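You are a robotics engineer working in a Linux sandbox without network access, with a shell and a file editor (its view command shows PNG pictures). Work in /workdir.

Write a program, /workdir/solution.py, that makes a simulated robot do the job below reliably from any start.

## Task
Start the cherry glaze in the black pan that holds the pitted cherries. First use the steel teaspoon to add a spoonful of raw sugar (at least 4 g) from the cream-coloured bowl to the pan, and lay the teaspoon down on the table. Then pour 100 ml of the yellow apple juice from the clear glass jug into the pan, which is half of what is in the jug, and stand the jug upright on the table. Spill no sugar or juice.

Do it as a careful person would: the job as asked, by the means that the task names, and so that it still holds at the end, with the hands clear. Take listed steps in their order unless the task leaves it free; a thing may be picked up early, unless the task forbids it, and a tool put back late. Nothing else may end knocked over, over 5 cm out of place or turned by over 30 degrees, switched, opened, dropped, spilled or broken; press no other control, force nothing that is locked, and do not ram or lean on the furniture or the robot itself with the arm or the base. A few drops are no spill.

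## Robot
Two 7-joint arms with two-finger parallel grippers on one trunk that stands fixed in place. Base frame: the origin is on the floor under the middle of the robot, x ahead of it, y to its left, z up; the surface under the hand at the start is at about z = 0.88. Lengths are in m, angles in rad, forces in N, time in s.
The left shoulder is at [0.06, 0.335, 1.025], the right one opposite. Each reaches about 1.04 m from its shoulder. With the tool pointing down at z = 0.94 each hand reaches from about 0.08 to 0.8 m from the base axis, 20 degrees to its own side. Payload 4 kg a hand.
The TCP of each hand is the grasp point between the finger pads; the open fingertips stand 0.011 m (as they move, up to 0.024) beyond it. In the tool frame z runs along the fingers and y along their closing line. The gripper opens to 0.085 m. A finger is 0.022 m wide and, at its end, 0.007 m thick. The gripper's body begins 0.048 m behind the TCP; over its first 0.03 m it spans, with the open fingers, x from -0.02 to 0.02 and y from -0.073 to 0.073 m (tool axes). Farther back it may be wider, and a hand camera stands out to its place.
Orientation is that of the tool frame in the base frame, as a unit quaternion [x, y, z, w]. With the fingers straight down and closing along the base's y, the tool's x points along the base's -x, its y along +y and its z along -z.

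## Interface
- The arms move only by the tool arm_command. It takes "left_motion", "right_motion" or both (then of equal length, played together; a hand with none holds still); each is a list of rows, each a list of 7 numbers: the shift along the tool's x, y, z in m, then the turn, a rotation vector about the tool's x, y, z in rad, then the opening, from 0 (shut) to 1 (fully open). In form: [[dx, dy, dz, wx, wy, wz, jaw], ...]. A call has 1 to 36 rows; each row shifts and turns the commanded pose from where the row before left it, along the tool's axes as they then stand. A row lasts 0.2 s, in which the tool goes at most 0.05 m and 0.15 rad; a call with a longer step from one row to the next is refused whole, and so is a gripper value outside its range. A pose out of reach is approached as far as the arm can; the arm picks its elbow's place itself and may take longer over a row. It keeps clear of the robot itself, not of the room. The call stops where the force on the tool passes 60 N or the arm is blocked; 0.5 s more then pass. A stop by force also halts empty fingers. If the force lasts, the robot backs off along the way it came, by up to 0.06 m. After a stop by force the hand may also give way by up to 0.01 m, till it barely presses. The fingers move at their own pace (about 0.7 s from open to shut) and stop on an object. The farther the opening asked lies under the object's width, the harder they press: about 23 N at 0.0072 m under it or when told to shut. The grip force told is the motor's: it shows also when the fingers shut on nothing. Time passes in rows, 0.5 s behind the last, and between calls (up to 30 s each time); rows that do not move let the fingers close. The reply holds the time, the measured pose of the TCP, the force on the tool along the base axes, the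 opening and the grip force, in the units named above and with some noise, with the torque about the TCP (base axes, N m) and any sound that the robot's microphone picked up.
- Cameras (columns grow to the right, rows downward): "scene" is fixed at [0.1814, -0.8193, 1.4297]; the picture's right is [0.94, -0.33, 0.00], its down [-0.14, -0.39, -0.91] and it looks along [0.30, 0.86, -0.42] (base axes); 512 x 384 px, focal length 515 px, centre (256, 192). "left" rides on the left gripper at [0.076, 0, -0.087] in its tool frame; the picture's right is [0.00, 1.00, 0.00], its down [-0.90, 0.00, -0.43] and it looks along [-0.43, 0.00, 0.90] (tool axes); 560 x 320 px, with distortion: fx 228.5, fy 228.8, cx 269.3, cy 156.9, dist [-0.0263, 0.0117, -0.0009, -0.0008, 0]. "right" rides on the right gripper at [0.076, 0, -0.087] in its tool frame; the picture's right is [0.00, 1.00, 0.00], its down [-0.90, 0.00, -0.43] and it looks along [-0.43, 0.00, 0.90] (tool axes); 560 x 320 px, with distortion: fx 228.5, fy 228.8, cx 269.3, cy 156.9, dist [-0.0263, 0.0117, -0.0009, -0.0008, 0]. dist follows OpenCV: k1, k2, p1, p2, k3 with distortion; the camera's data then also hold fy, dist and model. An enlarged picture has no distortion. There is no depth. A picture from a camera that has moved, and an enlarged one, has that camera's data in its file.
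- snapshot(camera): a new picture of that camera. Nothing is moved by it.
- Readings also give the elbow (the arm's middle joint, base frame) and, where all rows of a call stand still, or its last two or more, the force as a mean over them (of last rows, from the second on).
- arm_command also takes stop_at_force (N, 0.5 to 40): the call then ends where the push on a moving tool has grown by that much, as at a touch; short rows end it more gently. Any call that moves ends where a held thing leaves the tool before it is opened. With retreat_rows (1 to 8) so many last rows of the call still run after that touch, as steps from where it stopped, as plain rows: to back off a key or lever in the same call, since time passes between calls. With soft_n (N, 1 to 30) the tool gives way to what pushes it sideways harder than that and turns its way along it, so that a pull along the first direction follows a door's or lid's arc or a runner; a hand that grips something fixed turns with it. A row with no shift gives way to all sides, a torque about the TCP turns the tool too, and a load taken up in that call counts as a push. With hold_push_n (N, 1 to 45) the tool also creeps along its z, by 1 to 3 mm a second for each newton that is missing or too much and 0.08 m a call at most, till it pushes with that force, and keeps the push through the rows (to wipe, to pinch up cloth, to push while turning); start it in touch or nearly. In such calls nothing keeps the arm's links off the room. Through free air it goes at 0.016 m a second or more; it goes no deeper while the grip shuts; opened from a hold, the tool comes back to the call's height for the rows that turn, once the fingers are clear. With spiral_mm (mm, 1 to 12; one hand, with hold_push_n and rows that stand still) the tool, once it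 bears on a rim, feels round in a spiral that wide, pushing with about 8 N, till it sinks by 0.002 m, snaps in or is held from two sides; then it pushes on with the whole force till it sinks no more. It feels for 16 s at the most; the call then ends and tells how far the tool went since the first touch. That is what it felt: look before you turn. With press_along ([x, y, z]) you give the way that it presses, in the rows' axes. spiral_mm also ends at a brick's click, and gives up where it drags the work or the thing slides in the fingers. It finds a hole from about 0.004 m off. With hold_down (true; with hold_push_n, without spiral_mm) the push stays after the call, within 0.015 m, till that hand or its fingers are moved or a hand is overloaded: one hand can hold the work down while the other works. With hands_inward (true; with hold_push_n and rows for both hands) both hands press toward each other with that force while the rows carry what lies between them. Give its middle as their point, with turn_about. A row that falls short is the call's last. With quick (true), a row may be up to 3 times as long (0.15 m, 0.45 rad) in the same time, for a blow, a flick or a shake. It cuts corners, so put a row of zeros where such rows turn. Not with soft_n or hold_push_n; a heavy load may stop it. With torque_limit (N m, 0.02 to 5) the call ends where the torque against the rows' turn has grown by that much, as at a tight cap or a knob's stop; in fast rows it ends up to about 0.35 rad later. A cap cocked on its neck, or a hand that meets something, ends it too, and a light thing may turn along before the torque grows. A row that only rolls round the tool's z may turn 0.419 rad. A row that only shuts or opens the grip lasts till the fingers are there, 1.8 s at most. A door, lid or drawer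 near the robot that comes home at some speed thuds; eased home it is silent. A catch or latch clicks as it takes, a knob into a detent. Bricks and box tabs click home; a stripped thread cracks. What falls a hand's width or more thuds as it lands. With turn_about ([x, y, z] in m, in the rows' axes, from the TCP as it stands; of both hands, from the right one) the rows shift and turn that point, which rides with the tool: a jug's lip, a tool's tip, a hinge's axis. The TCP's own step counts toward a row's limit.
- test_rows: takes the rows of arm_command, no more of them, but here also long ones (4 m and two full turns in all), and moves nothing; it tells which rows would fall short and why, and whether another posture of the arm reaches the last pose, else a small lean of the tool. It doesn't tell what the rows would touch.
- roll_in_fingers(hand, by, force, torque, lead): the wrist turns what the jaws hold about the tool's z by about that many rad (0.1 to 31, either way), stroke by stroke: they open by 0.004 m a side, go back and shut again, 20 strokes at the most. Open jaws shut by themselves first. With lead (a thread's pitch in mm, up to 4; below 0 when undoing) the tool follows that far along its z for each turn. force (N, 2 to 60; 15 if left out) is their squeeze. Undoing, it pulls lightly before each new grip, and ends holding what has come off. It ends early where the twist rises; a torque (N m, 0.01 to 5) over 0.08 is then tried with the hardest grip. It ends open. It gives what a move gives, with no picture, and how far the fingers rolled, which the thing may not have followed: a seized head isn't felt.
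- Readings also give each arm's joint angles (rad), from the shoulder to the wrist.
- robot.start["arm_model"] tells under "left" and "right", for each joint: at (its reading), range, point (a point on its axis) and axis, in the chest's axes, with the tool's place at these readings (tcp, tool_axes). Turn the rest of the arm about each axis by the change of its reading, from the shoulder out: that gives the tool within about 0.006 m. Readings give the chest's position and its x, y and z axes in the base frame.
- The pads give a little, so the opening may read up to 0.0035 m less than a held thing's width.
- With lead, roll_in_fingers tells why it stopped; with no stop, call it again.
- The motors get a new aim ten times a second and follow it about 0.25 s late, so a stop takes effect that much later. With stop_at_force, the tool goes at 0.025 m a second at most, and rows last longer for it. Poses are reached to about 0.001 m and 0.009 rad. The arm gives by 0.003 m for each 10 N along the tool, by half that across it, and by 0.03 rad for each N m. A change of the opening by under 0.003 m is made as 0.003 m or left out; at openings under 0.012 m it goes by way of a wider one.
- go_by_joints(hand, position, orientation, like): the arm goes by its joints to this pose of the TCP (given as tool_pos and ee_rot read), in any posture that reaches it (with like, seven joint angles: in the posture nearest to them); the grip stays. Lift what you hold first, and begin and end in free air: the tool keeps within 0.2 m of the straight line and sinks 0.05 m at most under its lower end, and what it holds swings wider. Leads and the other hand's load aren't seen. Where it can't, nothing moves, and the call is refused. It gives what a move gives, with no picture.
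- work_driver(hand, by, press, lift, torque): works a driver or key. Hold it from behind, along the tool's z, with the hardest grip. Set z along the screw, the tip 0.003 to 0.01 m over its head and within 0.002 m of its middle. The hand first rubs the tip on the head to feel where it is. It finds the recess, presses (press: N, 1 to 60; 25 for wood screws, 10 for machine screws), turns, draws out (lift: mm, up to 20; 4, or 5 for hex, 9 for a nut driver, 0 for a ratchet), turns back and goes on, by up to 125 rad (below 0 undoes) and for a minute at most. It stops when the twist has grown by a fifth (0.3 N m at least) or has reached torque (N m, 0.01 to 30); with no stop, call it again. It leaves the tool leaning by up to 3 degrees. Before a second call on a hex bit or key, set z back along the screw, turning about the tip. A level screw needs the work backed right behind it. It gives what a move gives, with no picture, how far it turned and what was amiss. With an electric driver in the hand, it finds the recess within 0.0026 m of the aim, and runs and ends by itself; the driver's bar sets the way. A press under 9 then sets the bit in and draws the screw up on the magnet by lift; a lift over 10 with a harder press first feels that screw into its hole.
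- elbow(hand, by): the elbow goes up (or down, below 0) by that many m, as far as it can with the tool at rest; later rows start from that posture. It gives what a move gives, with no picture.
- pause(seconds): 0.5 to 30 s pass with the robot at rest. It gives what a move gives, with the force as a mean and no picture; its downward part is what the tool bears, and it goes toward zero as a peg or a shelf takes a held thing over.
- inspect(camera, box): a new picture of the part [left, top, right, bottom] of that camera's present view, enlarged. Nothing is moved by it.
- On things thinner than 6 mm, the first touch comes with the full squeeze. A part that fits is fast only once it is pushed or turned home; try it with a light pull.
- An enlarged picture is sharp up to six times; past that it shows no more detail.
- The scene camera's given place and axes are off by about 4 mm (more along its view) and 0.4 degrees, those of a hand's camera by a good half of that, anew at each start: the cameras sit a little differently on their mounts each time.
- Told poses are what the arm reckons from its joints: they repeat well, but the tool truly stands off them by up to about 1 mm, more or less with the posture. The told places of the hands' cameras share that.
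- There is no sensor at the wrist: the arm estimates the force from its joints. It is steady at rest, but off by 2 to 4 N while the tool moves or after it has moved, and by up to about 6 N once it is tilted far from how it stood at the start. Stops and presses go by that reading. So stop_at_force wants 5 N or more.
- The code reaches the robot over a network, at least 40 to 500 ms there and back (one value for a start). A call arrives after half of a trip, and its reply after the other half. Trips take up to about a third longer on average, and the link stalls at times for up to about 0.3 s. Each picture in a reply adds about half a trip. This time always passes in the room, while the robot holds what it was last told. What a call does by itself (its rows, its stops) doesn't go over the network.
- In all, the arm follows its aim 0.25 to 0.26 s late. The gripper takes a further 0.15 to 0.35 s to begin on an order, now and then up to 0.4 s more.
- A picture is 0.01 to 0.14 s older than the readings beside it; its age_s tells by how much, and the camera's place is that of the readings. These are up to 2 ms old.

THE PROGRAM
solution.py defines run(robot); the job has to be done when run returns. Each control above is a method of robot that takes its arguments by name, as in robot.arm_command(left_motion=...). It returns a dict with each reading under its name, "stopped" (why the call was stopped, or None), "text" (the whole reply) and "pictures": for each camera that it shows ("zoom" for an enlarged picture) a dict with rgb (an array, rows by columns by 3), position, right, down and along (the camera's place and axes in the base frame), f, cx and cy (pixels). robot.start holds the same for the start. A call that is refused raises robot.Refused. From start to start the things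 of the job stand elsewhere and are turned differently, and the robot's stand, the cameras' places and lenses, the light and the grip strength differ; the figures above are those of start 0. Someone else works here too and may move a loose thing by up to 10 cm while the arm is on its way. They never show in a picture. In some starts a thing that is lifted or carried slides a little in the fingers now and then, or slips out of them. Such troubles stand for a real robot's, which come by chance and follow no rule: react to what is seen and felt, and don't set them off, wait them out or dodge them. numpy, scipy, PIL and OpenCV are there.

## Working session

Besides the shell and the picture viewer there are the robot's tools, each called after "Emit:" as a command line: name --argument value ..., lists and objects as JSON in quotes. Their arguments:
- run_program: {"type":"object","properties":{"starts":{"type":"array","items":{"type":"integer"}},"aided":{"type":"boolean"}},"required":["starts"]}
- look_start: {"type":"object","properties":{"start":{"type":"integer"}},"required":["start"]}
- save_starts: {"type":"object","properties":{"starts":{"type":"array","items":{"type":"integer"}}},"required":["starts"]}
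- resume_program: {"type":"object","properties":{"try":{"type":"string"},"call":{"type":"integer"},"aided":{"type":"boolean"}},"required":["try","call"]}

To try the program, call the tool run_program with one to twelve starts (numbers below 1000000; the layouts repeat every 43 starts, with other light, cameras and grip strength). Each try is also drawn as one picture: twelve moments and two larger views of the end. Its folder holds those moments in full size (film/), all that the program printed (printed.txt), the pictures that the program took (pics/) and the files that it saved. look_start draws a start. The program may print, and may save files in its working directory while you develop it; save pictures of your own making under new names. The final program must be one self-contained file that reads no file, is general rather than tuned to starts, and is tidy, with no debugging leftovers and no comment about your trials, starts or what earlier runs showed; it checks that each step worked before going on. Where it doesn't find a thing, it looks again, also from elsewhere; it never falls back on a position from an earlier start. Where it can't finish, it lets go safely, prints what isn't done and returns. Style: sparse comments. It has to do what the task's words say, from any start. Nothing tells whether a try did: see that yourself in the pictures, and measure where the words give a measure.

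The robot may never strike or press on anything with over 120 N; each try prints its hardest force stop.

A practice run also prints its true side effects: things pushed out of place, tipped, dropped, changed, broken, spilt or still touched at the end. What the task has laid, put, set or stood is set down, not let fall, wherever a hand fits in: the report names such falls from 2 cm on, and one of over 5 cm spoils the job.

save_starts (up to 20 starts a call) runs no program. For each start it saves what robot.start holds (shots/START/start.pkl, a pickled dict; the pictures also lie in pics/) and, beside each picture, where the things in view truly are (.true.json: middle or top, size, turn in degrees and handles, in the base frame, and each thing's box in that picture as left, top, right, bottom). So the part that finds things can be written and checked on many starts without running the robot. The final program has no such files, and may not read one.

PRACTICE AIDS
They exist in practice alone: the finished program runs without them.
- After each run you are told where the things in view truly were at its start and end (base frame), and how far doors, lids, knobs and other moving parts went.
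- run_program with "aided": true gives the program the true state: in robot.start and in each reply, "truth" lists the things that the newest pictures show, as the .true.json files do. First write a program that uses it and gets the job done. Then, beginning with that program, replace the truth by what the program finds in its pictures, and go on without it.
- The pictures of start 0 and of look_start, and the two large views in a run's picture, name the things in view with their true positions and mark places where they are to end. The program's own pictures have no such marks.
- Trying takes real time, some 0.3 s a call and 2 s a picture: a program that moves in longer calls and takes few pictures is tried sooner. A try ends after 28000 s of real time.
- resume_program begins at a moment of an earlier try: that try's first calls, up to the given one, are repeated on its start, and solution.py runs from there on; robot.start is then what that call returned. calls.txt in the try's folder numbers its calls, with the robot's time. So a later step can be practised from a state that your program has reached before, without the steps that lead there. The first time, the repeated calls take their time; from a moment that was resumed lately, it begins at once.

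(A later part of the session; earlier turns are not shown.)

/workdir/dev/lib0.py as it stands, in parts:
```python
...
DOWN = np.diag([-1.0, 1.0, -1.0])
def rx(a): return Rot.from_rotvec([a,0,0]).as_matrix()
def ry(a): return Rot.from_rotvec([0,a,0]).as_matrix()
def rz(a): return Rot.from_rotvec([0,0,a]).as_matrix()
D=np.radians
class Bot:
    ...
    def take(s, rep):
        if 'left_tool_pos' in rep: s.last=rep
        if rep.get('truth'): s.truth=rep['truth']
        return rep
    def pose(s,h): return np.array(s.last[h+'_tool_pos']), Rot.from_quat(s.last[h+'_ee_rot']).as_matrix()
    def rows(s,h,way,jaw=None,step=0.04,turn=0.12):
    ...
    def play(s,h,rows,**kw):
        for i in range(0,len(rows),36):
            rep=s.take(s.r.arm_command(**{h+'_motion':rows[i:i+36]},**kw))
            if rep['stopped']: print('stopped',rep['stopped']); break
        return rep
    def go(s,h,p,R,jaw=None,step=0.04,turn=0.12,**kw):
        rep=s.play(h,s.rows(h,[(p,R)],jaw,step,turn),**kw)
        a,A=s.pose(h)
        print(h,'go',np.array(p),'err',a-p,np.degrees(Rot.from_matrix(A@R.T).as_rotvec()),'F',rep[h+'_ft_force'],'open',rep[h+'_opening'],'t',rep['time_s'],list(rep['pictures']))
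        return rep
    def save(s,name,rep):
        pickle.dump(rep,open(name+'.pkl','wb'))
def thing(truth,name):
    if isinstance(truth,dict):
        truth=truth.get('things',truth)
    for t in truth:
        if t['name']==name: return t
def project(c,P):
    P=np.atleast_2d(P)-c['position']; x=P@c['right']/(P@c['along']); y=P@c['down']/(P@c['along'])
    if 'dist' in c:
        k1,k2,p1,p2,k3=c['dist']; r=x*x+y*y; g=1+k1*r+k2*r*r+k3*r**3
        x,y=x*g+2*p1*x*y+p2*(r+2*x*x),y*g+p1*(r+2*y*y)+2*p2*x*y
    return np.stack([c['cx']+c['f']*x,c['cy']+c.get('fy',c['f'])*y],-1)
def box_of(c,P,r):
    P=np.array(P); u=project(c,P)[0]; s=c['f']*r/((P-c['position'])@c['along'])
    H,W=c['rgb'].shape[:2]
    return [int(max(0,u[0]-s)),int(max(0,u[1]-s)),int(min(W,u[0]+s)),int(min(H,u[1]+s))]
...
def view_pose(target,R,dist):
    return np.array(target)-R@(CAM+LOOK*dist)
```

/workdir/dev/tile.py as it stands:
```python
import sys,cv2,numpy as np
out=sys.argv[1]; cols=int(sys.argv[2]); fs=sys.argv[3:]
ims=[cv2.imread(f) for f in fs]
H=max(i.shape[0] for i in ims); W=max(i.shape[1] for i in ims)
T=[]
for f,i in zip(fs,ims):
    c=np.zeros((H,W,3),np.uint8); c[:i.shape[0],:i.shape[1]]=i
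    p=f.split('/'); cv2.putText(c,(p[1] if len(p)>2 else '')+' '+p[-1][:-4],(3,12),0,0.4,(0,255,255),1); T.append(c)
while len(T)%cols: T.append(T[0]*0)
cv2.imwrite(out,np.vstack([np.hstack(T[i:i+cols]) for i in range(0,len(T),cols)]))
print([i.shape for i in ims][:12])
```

View /workdir/v/a.png

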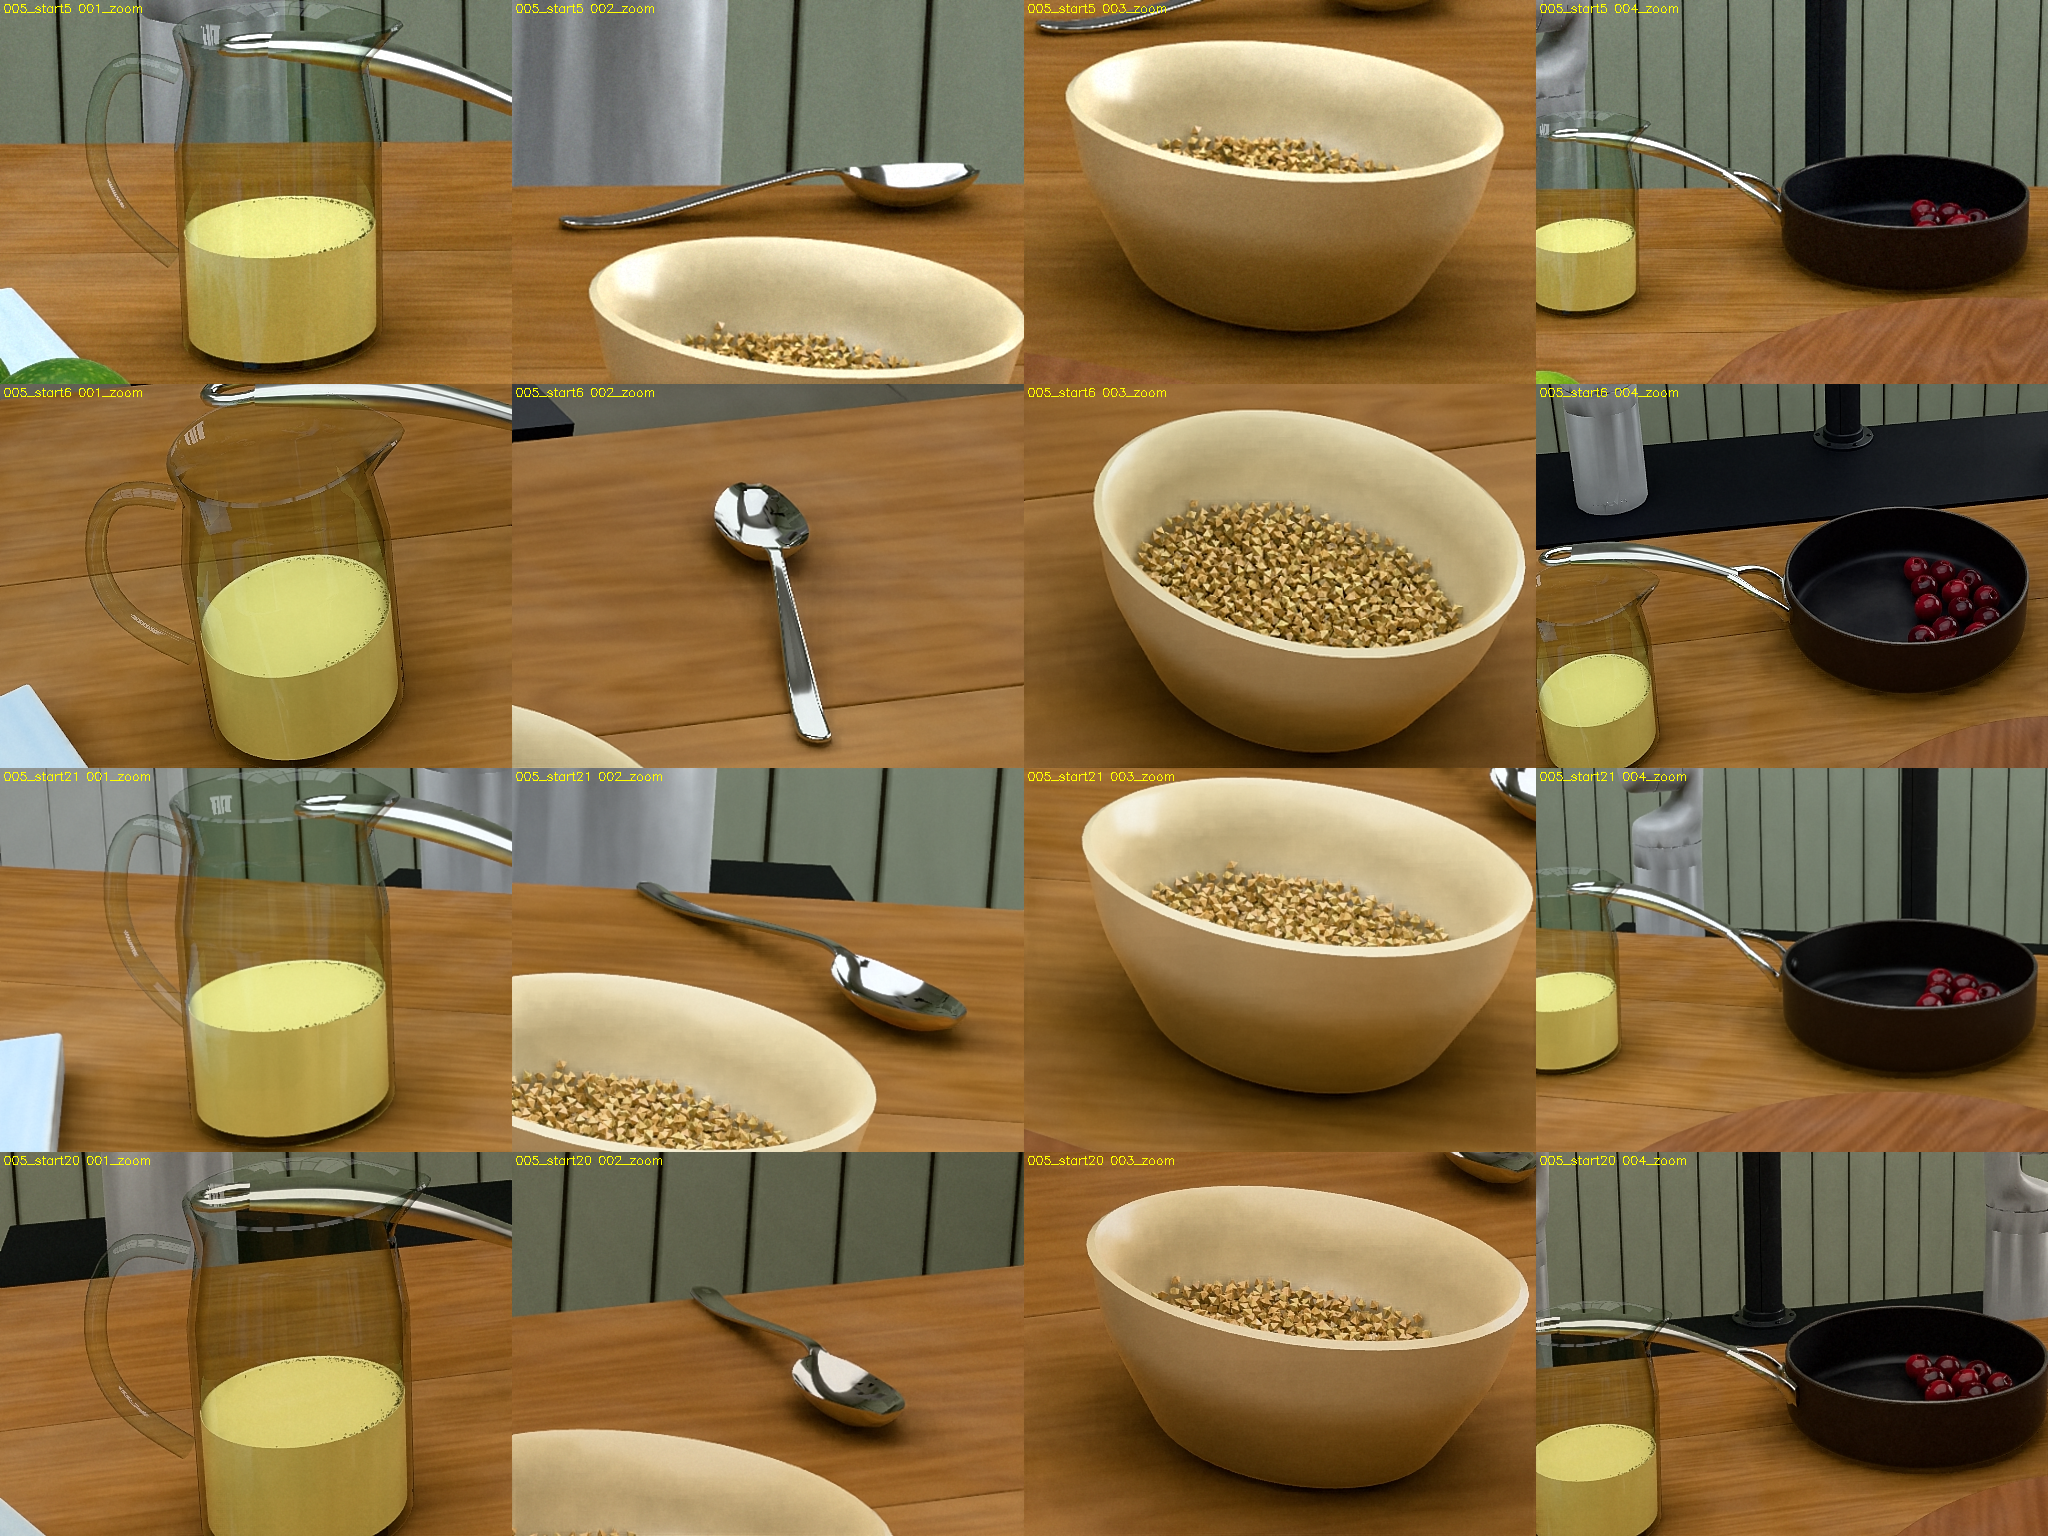

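```bash
cd /workdir; cat > dev/rect.py <<'E'
exec(open('dev/lib0.py').read())
def rect(c,O,U,V,ur,vr,res=0.0002,grid=0.01):
    us=np.arange(ur[0],ur[1],res); vs=np.arange(vr[1],vr[0],-res)
    uu,vv=np.meshgrid(us,vs)
    P=np.array(O)+uu.reshape(-1,1)*np.array(U)+vv.reshape(-1,1)*np.array(V)
    m=project(c,P).reshape(*uu.shape,2).astype(np.float32)-0.5
    im=cv2.remap(c['rgb'][:,:,::-1],m[...,0],m[...,1],cv2.INTER_CUBIC)
    if grid:
        o=im.copy()
        for u in np.arange(np.ceil(ur[0]/grid)*grid,ur[1],grid):
            x=int(round((u-ur[0])/res)); cv2.line(o,(x,0),(x,im.shape[0]),(255,255,0),1); cv2.putText(im,'%d'%round(u*1000),(x+1,10),0,0.35,(255,255,255),1)
        for v in np.arange(np.ceil(vr[0]/grid)*grid,vr[1],grid):
            y=int(round((vr[1]-v)/res)); cv2.line(o,(0,y),(im.shape[1],y),(255,255,0),1); cv2.putText(im,'%d'%round(v*1000),(0,y-1),0,0.35,(255,255,255),1)
        im=cv2.addWeighted(im,0.8,o,0.2,0)
    return im
def load(f,cam='zoom'):
    return pickle.load(open(f,'rb'))['pictures'][cam]
def loadpng(f):
    import json
    c={k:(np.array(v) if isinstance(v,list) else v) for k,v in json.load(open(f[:-4]+'.json')).items()}
    c['rgb']=cv2.imread(f)[:,:,::-1].copy(); return c
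E
cat > /tmp/a.py <<'E'
exec(open('dev/rect.py').read())
a=rect(load('runs/005_start5/sj.pkl'),[0.63,-0.213,0.88],[0,1,0],[0,0,1],(-0.08,0.08),(-0.02,0.155))
b=rect(load('runs/005_start20/sj.pkl'),[0.68,-0.263,0.88],[0,1,0],[0,0,1],(-0.08,0.08),(-0.02,0.155))
cv2.imwrite('v/a.png',np.hstack([a,b]))
y=D(101)
a=rect(load('runs/005_start5/ss.pkl'),[0.382,0.305,0.88],[np.cos(y),np.sin(y),0],[0,0,1],(-0.08,0.08),(-0.015,0.03),res=0.0001)
y=D(-127)
b=rect(load('runs/004_start2/sp_topz.pkl'),[0.46,0.339,0.889],[np.cos(y),np.sin(y),0],[-np.sin(y),np.cos(y),0],(-0.08,0.08),(-0.025,0.025),res=0.0001)
c=rect(load('runs/005_start5/sb.pkl'),[0.61,0.25,0.88],[0,1,0],[0,0,1],(-0.08,0.08),(-0.015,0.07),res=0.0001)
cv2.imwrite('v/b.png',np.vstack([a,b,c]))
E
python3 /tmp/a.py
```

```text
(no output)
```

View /workdir/v/a.png

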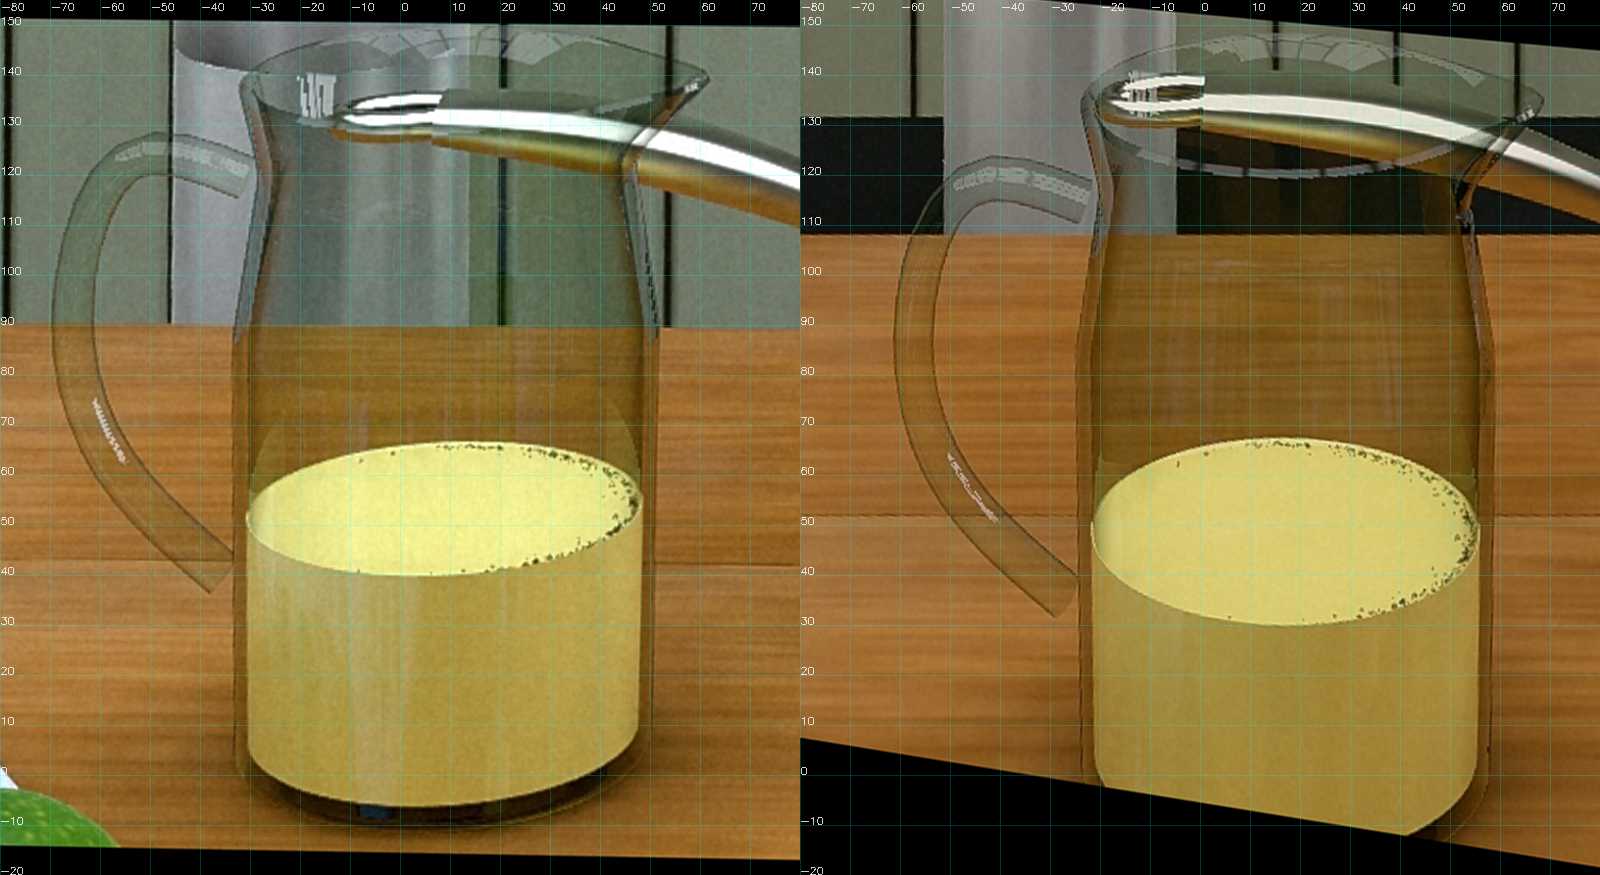

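View /workdir/v/b.png

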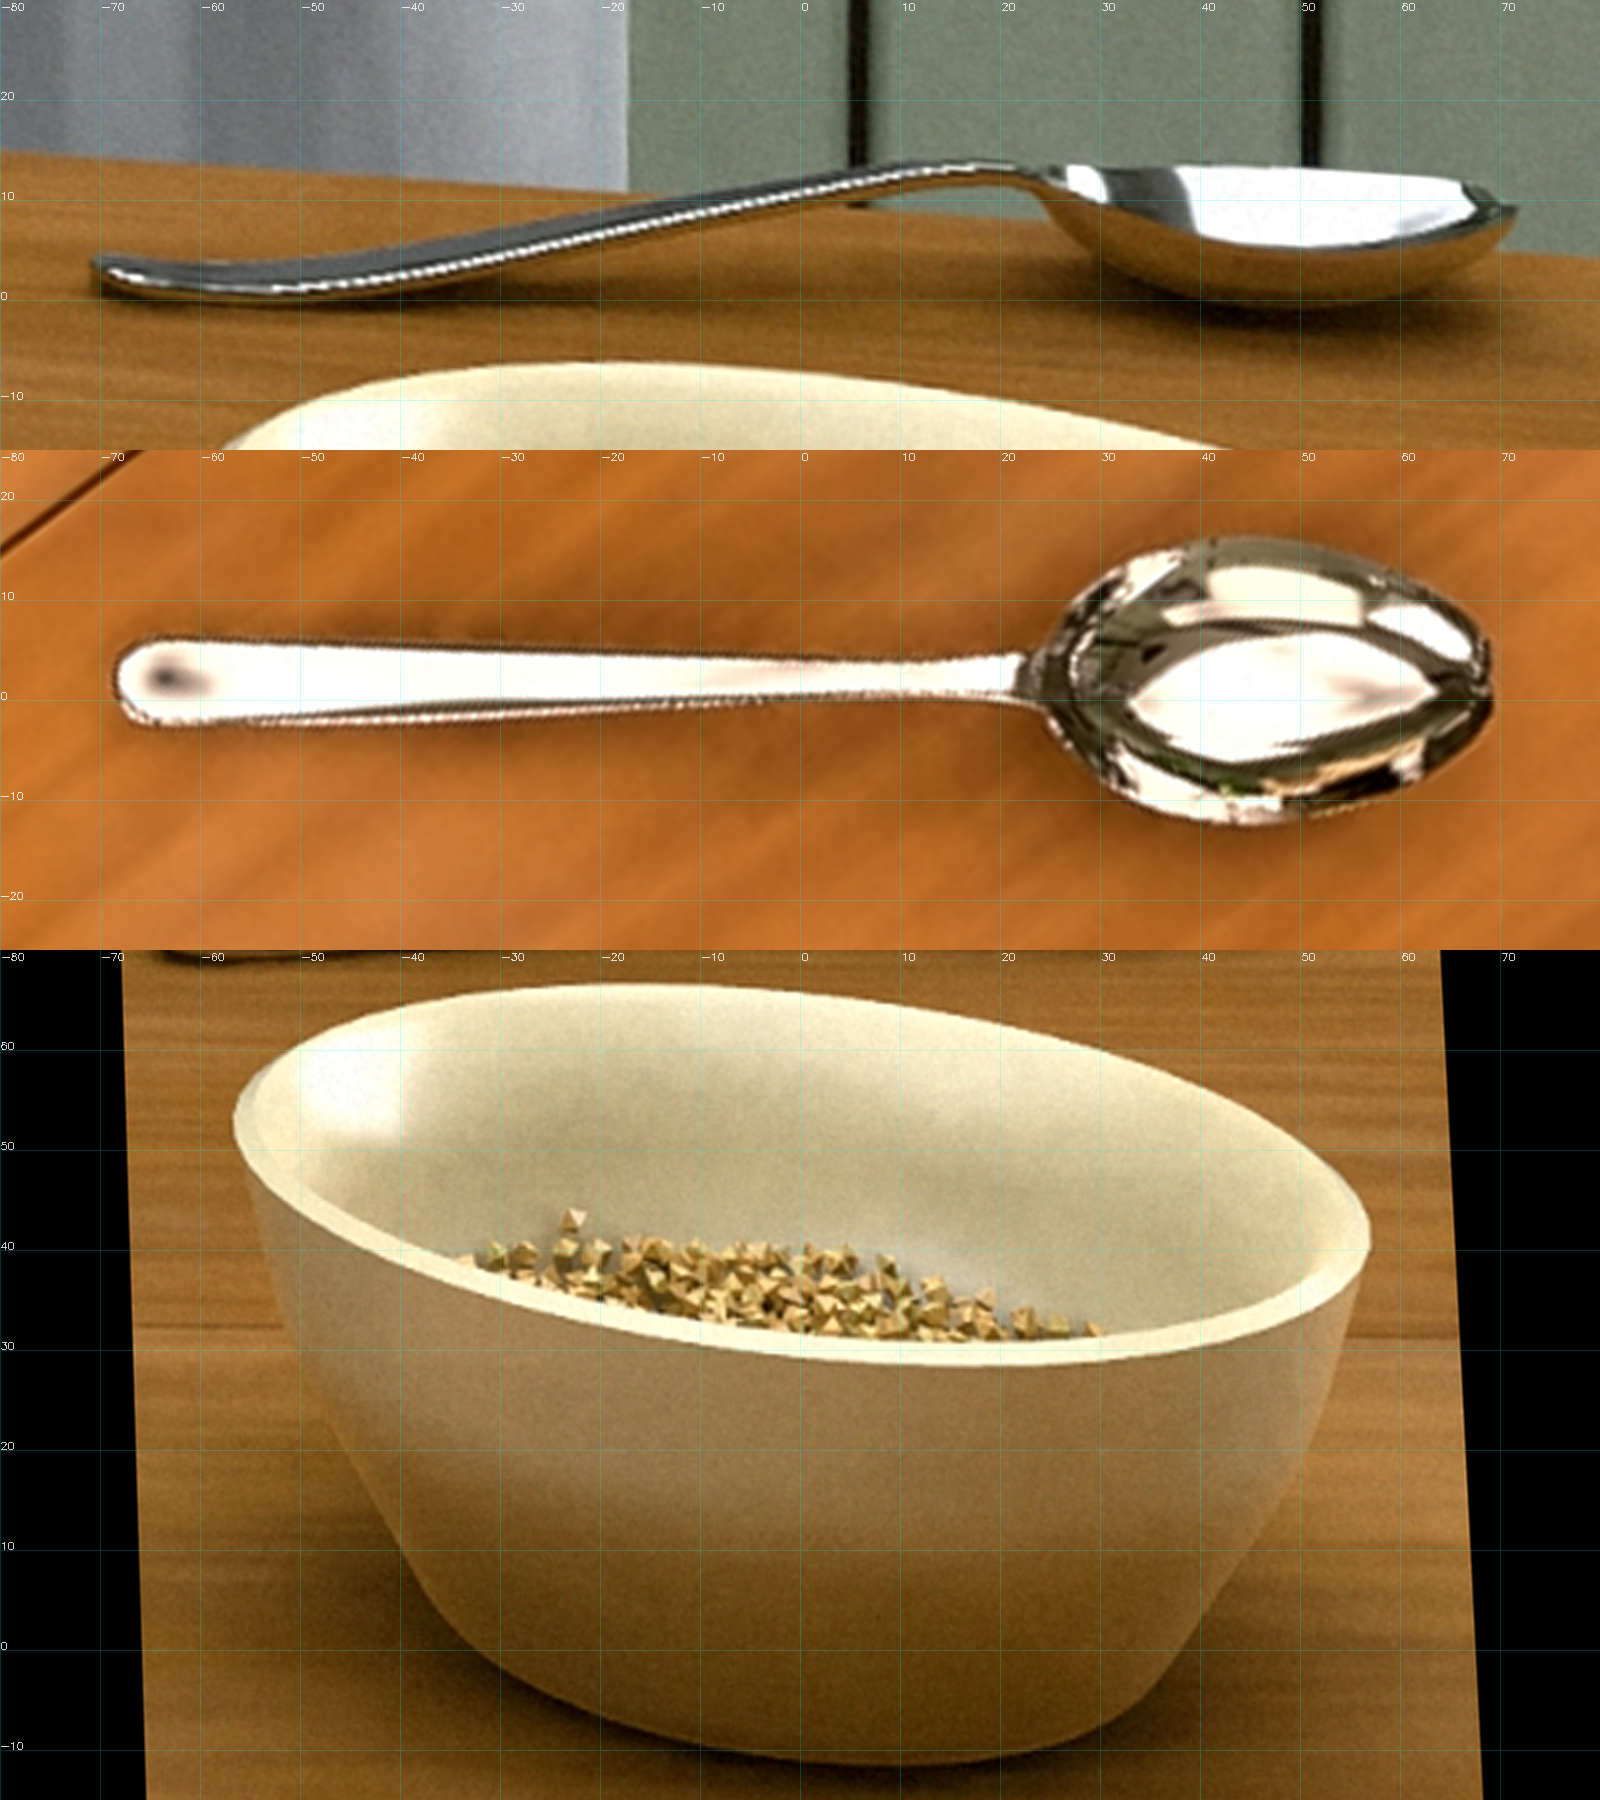

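```bash
cd /workdir; cat > dev/kin.py <<'E'
exec(open('dev/rect.py').read())
from scipy.optimize import least_squares
M=pickle.load(open('shots/0/start.pkl','rb'))['arm_model']
CH=np.array([0,0,1.0248])
def fk(h,q,pts=False):
    m=M[h]; R=np.eye(3); t=np.zeros(3); P=[]
    for i in range(7):
        a=np.array(m['axis'][i]); a/=np.linalg.norm(a); p=np.array(m['point'][i])
        P.append(R@p+t+CH)
        Ri=Rot.from_rotvec(a*(q[i]-m['at'][i])).as_matrix()
        t=t+R@(p-Ri@p); R=R@Ri
    p=R@np.array(m['tcp'])+t+CH; Rt=R@np.array(m['tool_axes']).T
    return (p,Rt,np.array(P)) if pts else (p,Rt)
def ik(h,p,R,q0=None,w=1e-3):
    m=M[h]; q0=np.array(m['at'] if q0 is None else q0); lo,hi=np.array(m['range']).T
    def f(q):
        a,A=fk(h,q); return np.r_[a-p,0.3*Rot.from_matrix(A@R.T).as_rotvec(),w*(q-q0)]
    r=least_squares(f,np.clip(q0,lo+1e-3,hi-1e-3),bounds=(lo,hi))
    return r.x,np.linalg.norm(r.fun[:6])
E
cat > /tmp/a.py <<'E'
exec(open('dev/kin.py').read())
FL=np.diag([1.,-1,-1])
def tool(yaw,pitch): return rz(yaw)@ry(pitch)@FL   # pitch>0: head down, body leans over head
for bowl in [(0.66,0.15),(0.55,0.15),(0.66,0.25),(0.55,0.25)]:
  for yaw in [-30,-60,-90,-120]:
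    out=[]
    q=np.array(M['left']['at']); q[6]=2.57-D(yaw+180)
    d=np.array([np.cos(D(yaw)),np.sin(D(yaw)),0])
    for pit,back,z in [(-15,0.07,1.0),(40,0.08,0.98),(10,0.06,0.95),(-15,0.06,0.97)]:
        q,e=ik('left',np.array([*bowl,z])-d*back,tool(D(yaw),D(pit)),q)
        out.append('%.3f j4 %.2f j6 %.2f j7 %.2f'%(e,q[3],q[5],q[6]))
    for pit,back,z in [(-15,0.07,0.98),(50,0.05,1.0)]:
        q,e=ik('left',np.array([bowl[0]-0.08,bowl[1]-0.2,z])-d*back,tool(D(yaw),D(pit)),q)
        out.append('%.3f j4 %.2f j6 %.2f j7 %.2f'%(e,q[3],q[5],q[6]))
    print(bowl,yaw,' | '.join(out))
E
python3 /tmp/a.py
```

```text
(0.66, 0.15) -30 0.000 j4 1.44 j6 1.00 j7 0.09 | 0.057 j4 0.62 j6 2.04 j7 0.32 | 0.000 j4 0.92 j6 1.57 j7 0.31 | 0.000 j4 1.48 j6 0.92 j7 0.43 | 0.000 j4 1.45 j6 0.94 j7 -0.07 | 0.134 j4 0.60 j6 2.04 j7 -0.17
(0.66, 0.15) -60 0.000 j4 1.26 j6 1.15 j7 0.77 | 0.021 j4 0.46 j6 2.04 j7 0.94 | 0.000 j4 0.92 j6 1.54 j7 0.95 | 0.000 j4 1.32 j6 1.15 j7 1.22 | 0.000 j4 1.40 j6 1.05 j7 0.80 | 0.114 j4 0.56 j6 2.04 j7 0.62
(0.66, 0.15) -90 0.000 j4 0.91 j6 1.44 j7 1.34 | 0.000 j4 0.65 j6 1.81 j7 1.12 | 0.000 j4 0.88 j6 1.50 j7 1.14 | 0.000 j4 0.98 j6 1.36 j7 1.33 | 0.000 j4 1.12 j6 1.22 j7 0.98 | 0.051 j4 0.36 j6 2.04 j7 1.16
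(0.66, 0.15) -120 0.000 j4 0.22 j6 1.92 j7 1.88 | 0.000 j4 1.04 j6 1.39 j7 1.34 | 0.000 j4 0.85 j6 1.45 j7 1.61 | 0.000 j4 0.45 j6 1.76 j7 1.82 | 0.000 j4 0.67 j6 1.59 j7 1.48 | 0.000 j4 0.51 j6 1.86 j7 1.26
(0.55, 0.15) -30 0.000 j4 1.79 j6 0.87 j7 0.10 | 0.001 j4 0.88 j6 2.04 j7 0.23 | 0.000 j4 1.41 j6 1.34 j7 0.23 | 0.000 j4 1.84 j6 0.78 j7 0.33 | 0.000 j4 1.72 j6 0.84 j7 -0.32 | 0.080 j4 0.79 j6 2.04 j7 -0.35
(0.55, 0.15) -60 0.000 j4 1.65 j6 0.99 j7 0.81 | 0.000 j4 0.99 j6 1.92 j7 0.49 | 0.000 j4 1.39 j6 1.33 j7 0.52 | 0.000 j4 1.70 j6 0.90 j7 0.84 | 0.000 j4 1.70 j6 0.86 j7 0.27 | 0.075 j4 0.79 j6 2.04 j7 0.47
(0.55, 0.15) -90 0.000 j4 1.40 j6 1.21 j7 1.35 | 0.000 j4 1.21 j6 1.66 j7 0.82 | 0.000 j4 1.38 j6 1.29 j7 0.99 | 0.000 j4 1.46 j6 1.13 j7 1.31 | 0.000 j4 1.52 j6 1.02 j7 0.88 | 0.017 j4 0.64 j6 2.04 j7 1.06
(0.55, 0.15) -120 0.000 j4 1.08 j6 1.48 j7 1.81 | 0.000 j4 1.46 j6 1.34 j7 1.08 | 0.000 j4 1.36 j6 1.24 j7 1.42 | 0.000 j4 1.16 j6 1.41 j7 1.70 | 0.000 j4 1.22 j6 1.30 j7 1.34 | 0.000 j4 0.97 j6 1.84 j7 0.92
(0.66, 0.25) -30 0.000 j4 1.48 j6 1.00 j7 0.33 | 0.037 j4 0.64 j6 2.04 j7 0.53 | 0.000 j4 1.04 j6 1.51 j7 0.53 | 0.000 j4 1.53 j6 0.95 j7 0.72 | 0.000 j4 1.64 j6 0.87 j7 0.18 | 0.104 j4 0.74 j6 2.04 j7 0.05
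(0.66, 0.25) -60 0.000 j4 1.26 j6 1.19 j7 0.96 | 0.000 j4 0.52 j6 2.04 j7 0.87 | 0.000 j4 1.01 j6 1.48 j7 0.79 | 0.000 j4 1.31 j6 1.11 j7 1.00 | 0.000 j4 1.52 j6 0.96 j7 0.59 | 0.069 j4 0.66 j6 2.04 j7 0.79
(0.66, 0.25) -90 0.000 j4 0.89 j6 1.50 j7 1.50 | 0.000 j4 0.91 j6 1.64 j7 1.12 | 0.000 j4 0.99 j6 1.43 j7 1.25 | 0.000 j4 0.96 j6 1.41 j7 1.46 | 0.000 j4 1.26 j6 1.20 j7 1.12 | 0.001 j4 0.44 j6 2.04 j7 1.22
(0.66, 0.25) -120 0.000 j4 0.22 j6 1.96 j7 2.03 | 0.000 j4 1.23 j6 1.25 j7 1.35 | 0.000 j4 0.97 j6 1.38 j7 1.71 | 0.000 j4 0.46 j6 1.80 j7 1.95 | 0.000 j4 0.88 j6 1.53 j7 1.57 | 0.000 j4 1.04 j6 1.69 j7 1.05
(0.55, 0.25) -30 0.000 j4 1.83 j6 0.88 j7 0.46 | 0.000 j4 1.04 j6 1.96 j7 0.20 | 0.000 j4 1.50 j6 1.30 j7 0.22 | 0.000 j4 1.87 j6 0.79 j7 0.47 | 0.000 j4 1.91 j6 0.79 j7 -0.27 | 0.051 j4 0.96 j6 2.04 j7 -0.12
(0.55, 0.25) -60 0.000 j4 1.66 j6 1.04 j7 1.08 | 0.000 j4 1.19 j6 1.78 j7 0.60 | 0.000 j4 1.49 j6 1.27 j7 0.70 | 0.000 j4 1.70 j6 0.95 j7 1.10 | 0.000 j4 1.85 j6 0.83 j7 0.55 | 0.028 j4 0.92 j6 2.04 j7 0.67
(0.55, 0.25) -90 0.000 j4 1.39 j6 1.27 j7 1.55 | 0.000 j4 1.41 j6 1.52 j7 0.88 | 0.000 j4 1.47 j6 1.23 j7 1.13 | 0.000 j4 1.45 j6 1.19 j7 1.47 | 0.000 j4 1.65 j6 1.02 j7 1.08 | 0.000 j4 1.00 j6 2.00 j7 0.64
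(0.55, 0.25) -120 0.000 j4 1.08 j6 1.53 j7 1.98 | 0.000 j4 1.64 j6 1.20 j7 1.12 | 0.000 j4 1.46 j6 1.19 j7 1.55 | 0.000 j4 1.17 j6 1.46 j7 1.83 | 0.000 j4 1.37 j6 1.28 j7 1.47 | 0.000 j4 1.37 j6 1.73 j7 0.77
```

```bash
cd /workdir; cat > dev/e3.py <<'E'
FL=np.diag([1.,-1,-1]); Z0=0.88
LEAN=D(12); GU=-0.030
def run(robot):
    b=Bot(robot); T=b.truth
    sp=thing(T,'teaspoon'); bowl=np.array(thing(T,'cream sugar bowl')['centre']); pan=np.array(thing(T,'black pan')['centre'])+[0,0.095,0]
    h='left'
    yaw=D(sp['yaw']); S=np.array([*sp['centre'][:2],Z0]); RS=rz(yaw)
    Rg=RS@ry(-LEAN)@FL
    tipc=S+RS@[GU,0,0.0023]
    pg=tipc-Rg[:,2]*0.0235
    b.go(h,pg+[0,0,0.08],Rg,jaw=0.3)
    b.save('pre',robot.snapshot(camera=h))
    b.go(h,pg+[0,0,0.006],Rg)
    robot.pause(seconds=0.5)
    rep=b.go(h,pg+[0,0,-0.006],Rg,step=0.0006,stop_at_force=6)
    print(rep['text'])
    p,R=b.pose(h); print('touch',p-pg)
    rep=b.take(robot.pause(seconds=0.5)); print(rep['left_ft_force'],rep['left_tool_pos'])
    b.go(h,p+[0,0,0.002],Rg)
    b.jaw[h]=0
    rep=b.play(h,[[0,0,0,0,0,0,0]]*3); print(rep['text'])
    p,R=b.pose(h)
    # spoon pose in tool
    Rts=R.T@RS; pts=R.T@(S-p)
    b.save('grip',robot.snapshot(camera=h))
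    b.go(h,p+[0,0,0.10],Rg,step=0.02)
    rep=robot.snapshot(camera=h); b.save('held',rep); print(thing(rep['truth'],'teaspoon'))
    TIP=np.array([0.070,0,0.0095])
    def tool_for(tip,yaw,pitch,roll=0):
        Rs=rz(yaw)@ry(pitch)@rx(roll); o=np.array(tip)-Rs@TIP; Rt=Rs@Rts.T
        return o-Rt@pts,Rt
    sy=D(-105); d=np.array([np.cos(sy),np.sin(sy),0]); B=np.array([bowl[0],bowl[1],Z0])
    def bp(x,z,pit): return tool_for(B+d*x+[0,0,z],sy,D(pit))
    # observer
    Ro=rz(D(60))@ry(D(-25))@DOWN
    b.go('right',view_pose(B+[0,0,0.03],Ro,0.42),Ro)
    def obs(n,t=None):
        rep=robot.snapshot(camera='right'); t=B+[0,0,0.04] if t is None else t
        b.save(n+'_o',robot.inspect(camera='right',box=box_of(rep['pictures']['right'],t,0.06)))
        rep=robot.snapshot(camera=h); p,R=b.pose(h); s=thing(rep['truth'],'teaspoon')
        if s: print(n,'spoon in tool',R.T@(np.array(s['centre'])-p),s['tilt'],s['yaw'])
        b.save(n+'_h',robot.inspect(camera=h,box=box_of(rep['pictures'][h],p+R@(pts+Rts@[0.045,0,0.01]),0.035)))
    b.go(h,*bp(-0.02,0.10,30))
    b.go(h,*bp(-0.022,0.045,55)); obs('s1')
    b.play(h,b.rows(h,[bp(-0.016,0.014,55)],step=0.004,turn=0.05)); obs('s2')
    b.play(h,b.rows(h,[bp(0.008,0.011,38),bp(0.028,0.015,26)],step=0.004,turn=0.05)); obs('s3')
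    b.play(h,b.rows(h,[bp(0.036,0.030,15),bp(0.036,0.055,2),bp(0.036,0.075,0)],step=0.004,turn=0.05)); obs('s4')
    P=np.array([pan[0],pan[1],Z0])
    b.go(h,*tool_for(P+d*0.02+[0,0,0.085],sy,0),step=0.01); obs('s5',P+[0,0,0.06])
    b.go(h,*tool_for(P+d*0.02+[0,0,0.055],sy,D(20)),step=0.01)
    b.go(h,*tool_for(P+d*0.02+[0,0,0.05],sy,D(45),D(40)),step=0.01,turn=0.08); obs('s6',P+[0,0,0.02])
    b.go(h,*tool_for(P+d*0.02+[0,0,0.12],sy,0),step=0.03); obs('s7',P+[0,0,0.02])
E
cat dev/lib0.py dev/e3.py > solution.py
```

```text
(no output)
```

Emit:
run_program --starts '[2]' --aided true

```text
start 2: the program ran to its end; ended at 42 s after 49 calls; force stops 0; side effects: spilled 7 ml or g; teaspoon is still touched; something was spilt; picture: runs/006_start2/film.png
truly, at the start (base frame, m): teaspoon middle [0.46, 0.339, 0.887], turned -127.0 degrees; cream sugar bowl middle [0.61, 0.2, 0.905], turned -90.0 degrees; black pan middle [0.53, -0.095, 0.933], turned -90.0 degrees; wooden table top [0.65, 0.05, 0.88], turned -90.0 degrees; glass juice jug middle [0.63, -0.263, 0.948], turned -90.0 degrees; pitted cherry middle [0.477, 0.021, 0.895], turned -2.0 degrees; pitted cherry middle [0.505, 0.022, 0.895], turned -78.0 degrees; pitted cherry middle [0.487, 0.043, 0.895], turned -30.0 degrees; pitted cherry middle [0.536, 0.019, 0.896], turned -159.0 degrees; pitted cherry middle [0.519, 0.048, 0.895], turned -103.0 degrees; pitted cherry middle [0.505, 0.064, 0.895], turned 32.0 degrees; pitted cherry middle [0.544, 0.046, 0.895], turned 180.0 degrees; pitted cherry middle [0.577, 0.003, 0.895], turned 81.0 degrees; pitted cherry middle [0.531, 0.071, 0.895], turned -51.0 degrees; pitted cherry middle [0.568, 0.024, 0.895], turned 127.0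 degrees; pitted cherry middle [0.563, 0.063, 0.895], turned -143.0 degrees
truly, at the end (base frame, m): teaspoon middle [0.54, 0.043, 0.995], turned -106.0 degrees; cream sugar bowl middle [0.61, 0.2, 0.905], turned -90.0 degrees; black pan middle [0.53, -0.095, 0.933], turned -90.0 degrees; wooden table top [0.65, 0.05, 0.88], turned -90.0 degrees; glass juice jug middle [0.63, -0.263, 0.948], turned -90.0 degrees; pitted cherry middle [0.563, 0.063, 0.895], turned -143.0 degrees; pitted cherry middle [0.531, 0.071, 0.895], turned -51.0 degrees; pitted cherry middle [0.544, 0.046, 0.895], turned 180.0 degrees; pitted cherry middle [0.519, 0.048, 0.895], turned -103.0 degrees; pitted cherry middle [0.583, 0.048, 0.895], turned 102.0 degrees; pitted cherry middle [0.505, 0.064, 0.895], turned 32.0 degrees; pitted cherry middle [0.568, 0.024, 0.895], turned 127.0 degrees; pitted cherry middle [0.536, 0.019, 0.896], turned -159.0 degrees; pitted cherry middle [0.487, 0.043, 0.895], turned -30.0 degrees; pitted cherry middle [0.505, 0.022, 0.895], turned -78.0 degrees; pitted cherry middle [0.593, 0.022, 0.895], turned 50.0 degrees
06 -0.0009  0.0003] [ 0.0444 -0.1743  0.0389] F [-0.3, 0.8, 0.4] open 0.026 t 12.0 []
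time_s: 13.6
left_tool_pos: [0.4818, 0.367, 0.9081]
left_ee_rot: [-0.444, 0.889, -0.047, -0.096]
left_ft_force: [-0.8, 1.2, -0.4]
left_mean force: [-0.62, 1.07, -0.14]
left_moment: [-0.26, -0.14, -0.02]
left_opening: 0.0084
left_gripper_force: 28.7
left_joint angles: [-0.012, 0.531, 0.274, 1.656, -0.293, 1.162, 2.62]
left_elbow: [0.2741, 0.3381, 1.387]
right_tool_pos: [0.3655, -0.0887, 1.1838]
right_ee_rot: [0.001, 1.0, 0.0, 0.0]
right_ft_force: [1.0, 0.5, -0.3]
right_mean force: [1.01, 0.51, -0.22]
right_moment: [-0.06, 0.14, -0.09]
right_opening: 0.0851
right_gripper_force: 0.0
right_joint angles: [0.62, 0.194, -0.061, 1.201, 0.012, 1.747, 2.464]
right_elbow: [0.1289, -0.2878, 1.4381]
left joints allow a turn about the tool's z of: [1.745, -6.283]
chest position: [0.0002, 0.0, 1.0248]
chest axes: [[1.0, 0.0, 0.0], [0.0, 1.0, 0.0], [0.0, 0.0, 1.0]]
left go [0.4818 0.367  1.0081] err [-0.0007  0.0002  0.0005] [-0.1485 -0.0158  0.1408] F [0.8, -0.4, -0.2] open 0.0084 t 15.3 []
{'name': 'teaspoon', 'centre': [0.46, 0.339, 0.988], 'size': [0.14, 0.029, 0.014], 'yaw': -126.0, 'tilt': 2, 'foot_top_z': [0.98, 0.995], 'handles': [[0.471, 0.354, 0.987]]}
right go [0.5008 0.0109 1.1307] err [ 0.0006 -0.0004  0.0007] [-0.1869 -0.1655 -0.097 ] F [0.5, 1.1, -1.4] open 0.0851 t 18.4 []
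left go [0.637  0.2984 1.0488] err [-0.0011  0.0002  0.0001] [ 0.1375 -0.1862 -0.1759] F [0.2, -0.9, -0.9] open 0.0084 t 21.1 []
left go [0.6279 0.2648 1.0221] err [-0.0001  0.0001  0.0001] [-0.0343  0.1944  0.1189] F [1.2, -1.0, 0.2] open 0.0084 t 22.7 []
s1 spoon in tool [ 0.0294 -0.0001  0.0275] 55 -104.0
s2 spoon in tool [0.0298 0.0005 0.028 ] 55 -105.0
s3 spoon in tool [0.0293 0.0007 0.028 ] 26 -104.0
s4 spoon in tool [0.0294 0.0003 0.0282] 2 -105.0
left go [0.5527 0.0824 0.9836] err [-0.0007  0.0007 -0.0004] [-0.0741 -0.4296 -0.3934] F [0.9, 2.7, -0.1] open 0.0084 t 37.5 []
s5 spoon in tool [0.029  0.0001 0.028 ] 2 -105.0
left go [0.5494 0.0701 0.9886] err [0.0043 0.0081 0.0016] [-4.1624  1.092   1.013 ] F [1.9, 11.7, 1.8] open 0.0084 t 39.1 []
left go [0.5303 0.0457 1.0149] err [ 0.0234  0.0324 -0.025 ] [-18.4722  40.8421  21.3895] F [1.5, 11.4, 1.9] open 0.0084 t 39.9 []
s6 spoon in tool [0.0289 0.0012 0.0282] 16 -104.0
left go [0.5527 0.0824 1.0186] err [-0.0035 -0.0074 -0.0018] [ 2.0773 -0.2591 -0.7744] F [-0.5, 0.4, -0.5] open 0.0084 t 41.6 []
s7 spoon in tool [0.0289 0.     0.0274] 3 -106.0
```

```bash
cd /workdir; grep -v '^\(left\|right\|chest\)_\|^chest' runs/006_start2/printed.txt | head -20; cat runs/006_start2/calls.txt | tr '\n' ';'; python3 dev/tile.py v/a.png 4 runs/006_start2/pics/*zoom.png
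```

```text
left go [0.481  0.3669 0.9853] err [-0.0004 -0.0011 -0.0001] [ 0.2484 -0.0726  0.0174] F [-0.3, 1.3, 1.9] open 0.026 t 3.2 []
left go [0.481  0.3669 0.9113] err [0.0007 0.0007 0.0005] [-0.0061  0.1825  0.0121] F [0.1, 1.0, 1.1] open 0.026 t 5.1 []
stopped stopped in row 16 (left hand): the force on the tool changed by as much as was asked; the commanded pose now lies on the row's line, as far along as the tool got
left go [0.481  0.3669 0.8993] err [0.0005 0.0007 0.0069] [ 0.0444 -0.1743  0.0389] F [0.1, 1.0, 1.7] open 0.026 t 10.1 []
time_s: 10.1
left joints allow a turn about the tool's z of: [1.745, -6.283]
stopped in row 16 (left hand): the force on the tool changed by as much as was asked; the commanded pose now lies on the row's line, as far along as the tool got
touch [0.0005 0.0007 0.0009]
[0.2, 0.9, 1.3] [0.4816, 0.3677, 0.9062]
left go [0.4815 0.3676 0.9082] err [ 0.0006 -0.0009  0.0003] [ 0.0444 -0.1743  0.0389] F [-0.3, 0.8, 0.4] open 0.026 t 12.0 []
time_s: 13.6
left joints allow a turn about the tool's z of: [1.745, -6.283]
left go [0.4818 0.367  1.0081] err [-0.0007  0.0002  0.0005] [-0.1485 -0.0158  0.1408] F [0.8, -0.4, -0.2] open 0.0084 t 15.3 []
{'name': 'teaspoon', 'centre': [0.46, 0.339, 0.988], 'size': [0.14, 0.029, 0.014], 'yaw': -126.0, 'tilt': 2, 'foot_top_z': [0.98, 0.995], 'handles': [[0.471, 0.354, 0.987]]}
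right go [0.5008 0.0109 1.1307] err [ 0.0006 -0.0004  0.0007] [-0.1869 -0.1655 -0.097 ] F [0.5, 1.1, -1.4] open 0.0851 t 18.4 []
left go [0.637  0.2984 1.0488] err [-0.0011  0.0002  0.0001] [ 0.1375 -0.1862 -0.1759] F [0.2, -0.9, -0.9] open 0.0084 t 21.1 []
left go [0.6279 0.2648 1.0221] err [-0.0001  0.0001  0.0001] [-0.0343  0.1944  0.1189] F [1.2, -1.0, 0.2] open 0.0084 t 22.7 []
s1 spoon in tool [ 0.0294 -0.0001  0.0275] 55 -104.0
s2 spoon in tool [0.0298 0.0005 0.028 ] 55 -105.0
s3 spoon in tool [0.0293 0.0007 0.028 ] 26 -104.0
1 3.2 s arm_command;2 3.3 s snapshot;3 5.1 s arm_command;4 6.1 s pause;5 10.1 s arm_command;6 11.2 s pause;7 12.0 s arm_command;8 13.6 s arm_command;9 13.6 s snapshot;10 15.3 s arm_command;11 15.3 s snapshot;12 18.4 s arm_command;13 21.1 s arm_command;14 22.7 s arm_command;15 22.8 s snapshot;16 22.9 s inspect;17 23.0 s snapshot;18 23.1 s inspect;19 25.4 s arm_command;20 25.4 s snapshot;21 25.6 s inspect;22 25.7 s snapshot;23 25.8 s inspect;24 28.6 s arm_command;25 28.7 s snapshot;26 28.8 s inspect;27 28.9 s snapshot;28 29.0 s inspect;29 32.5 s arm_command;30 32.5 s snapshot;31 32.6 s inspect;32 32.8 s snapshot;33 32.9 s inspect;34 37.5 s arm_command;35 37.5 s snapshot;36 37.7 s inspect;37 37.8 s snapshot;38 37.9 s inspect;39 39.1 s arm_command;40 39.9 s arm_command;41 40.0 s snapshot;42 40.1 s inspect;43 40.2 s snapshot;44 40.4 s inspect;45 41.6 s arm_command;46 41.6 s snapshot;47 41.8 s inspect;48 41.9 s snapshot;49 42.0 s inspect;[(318, 560, 3), (318, 560, 3), (318, 560, 3), (318, 560, 3), (318, 560, 3), (318, 560, 3), (318, 560, 3), (318, 560, 3), (318, 560, 3), (318, 560, 3), (318, 560, 3), (318, 560, 3)]
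```

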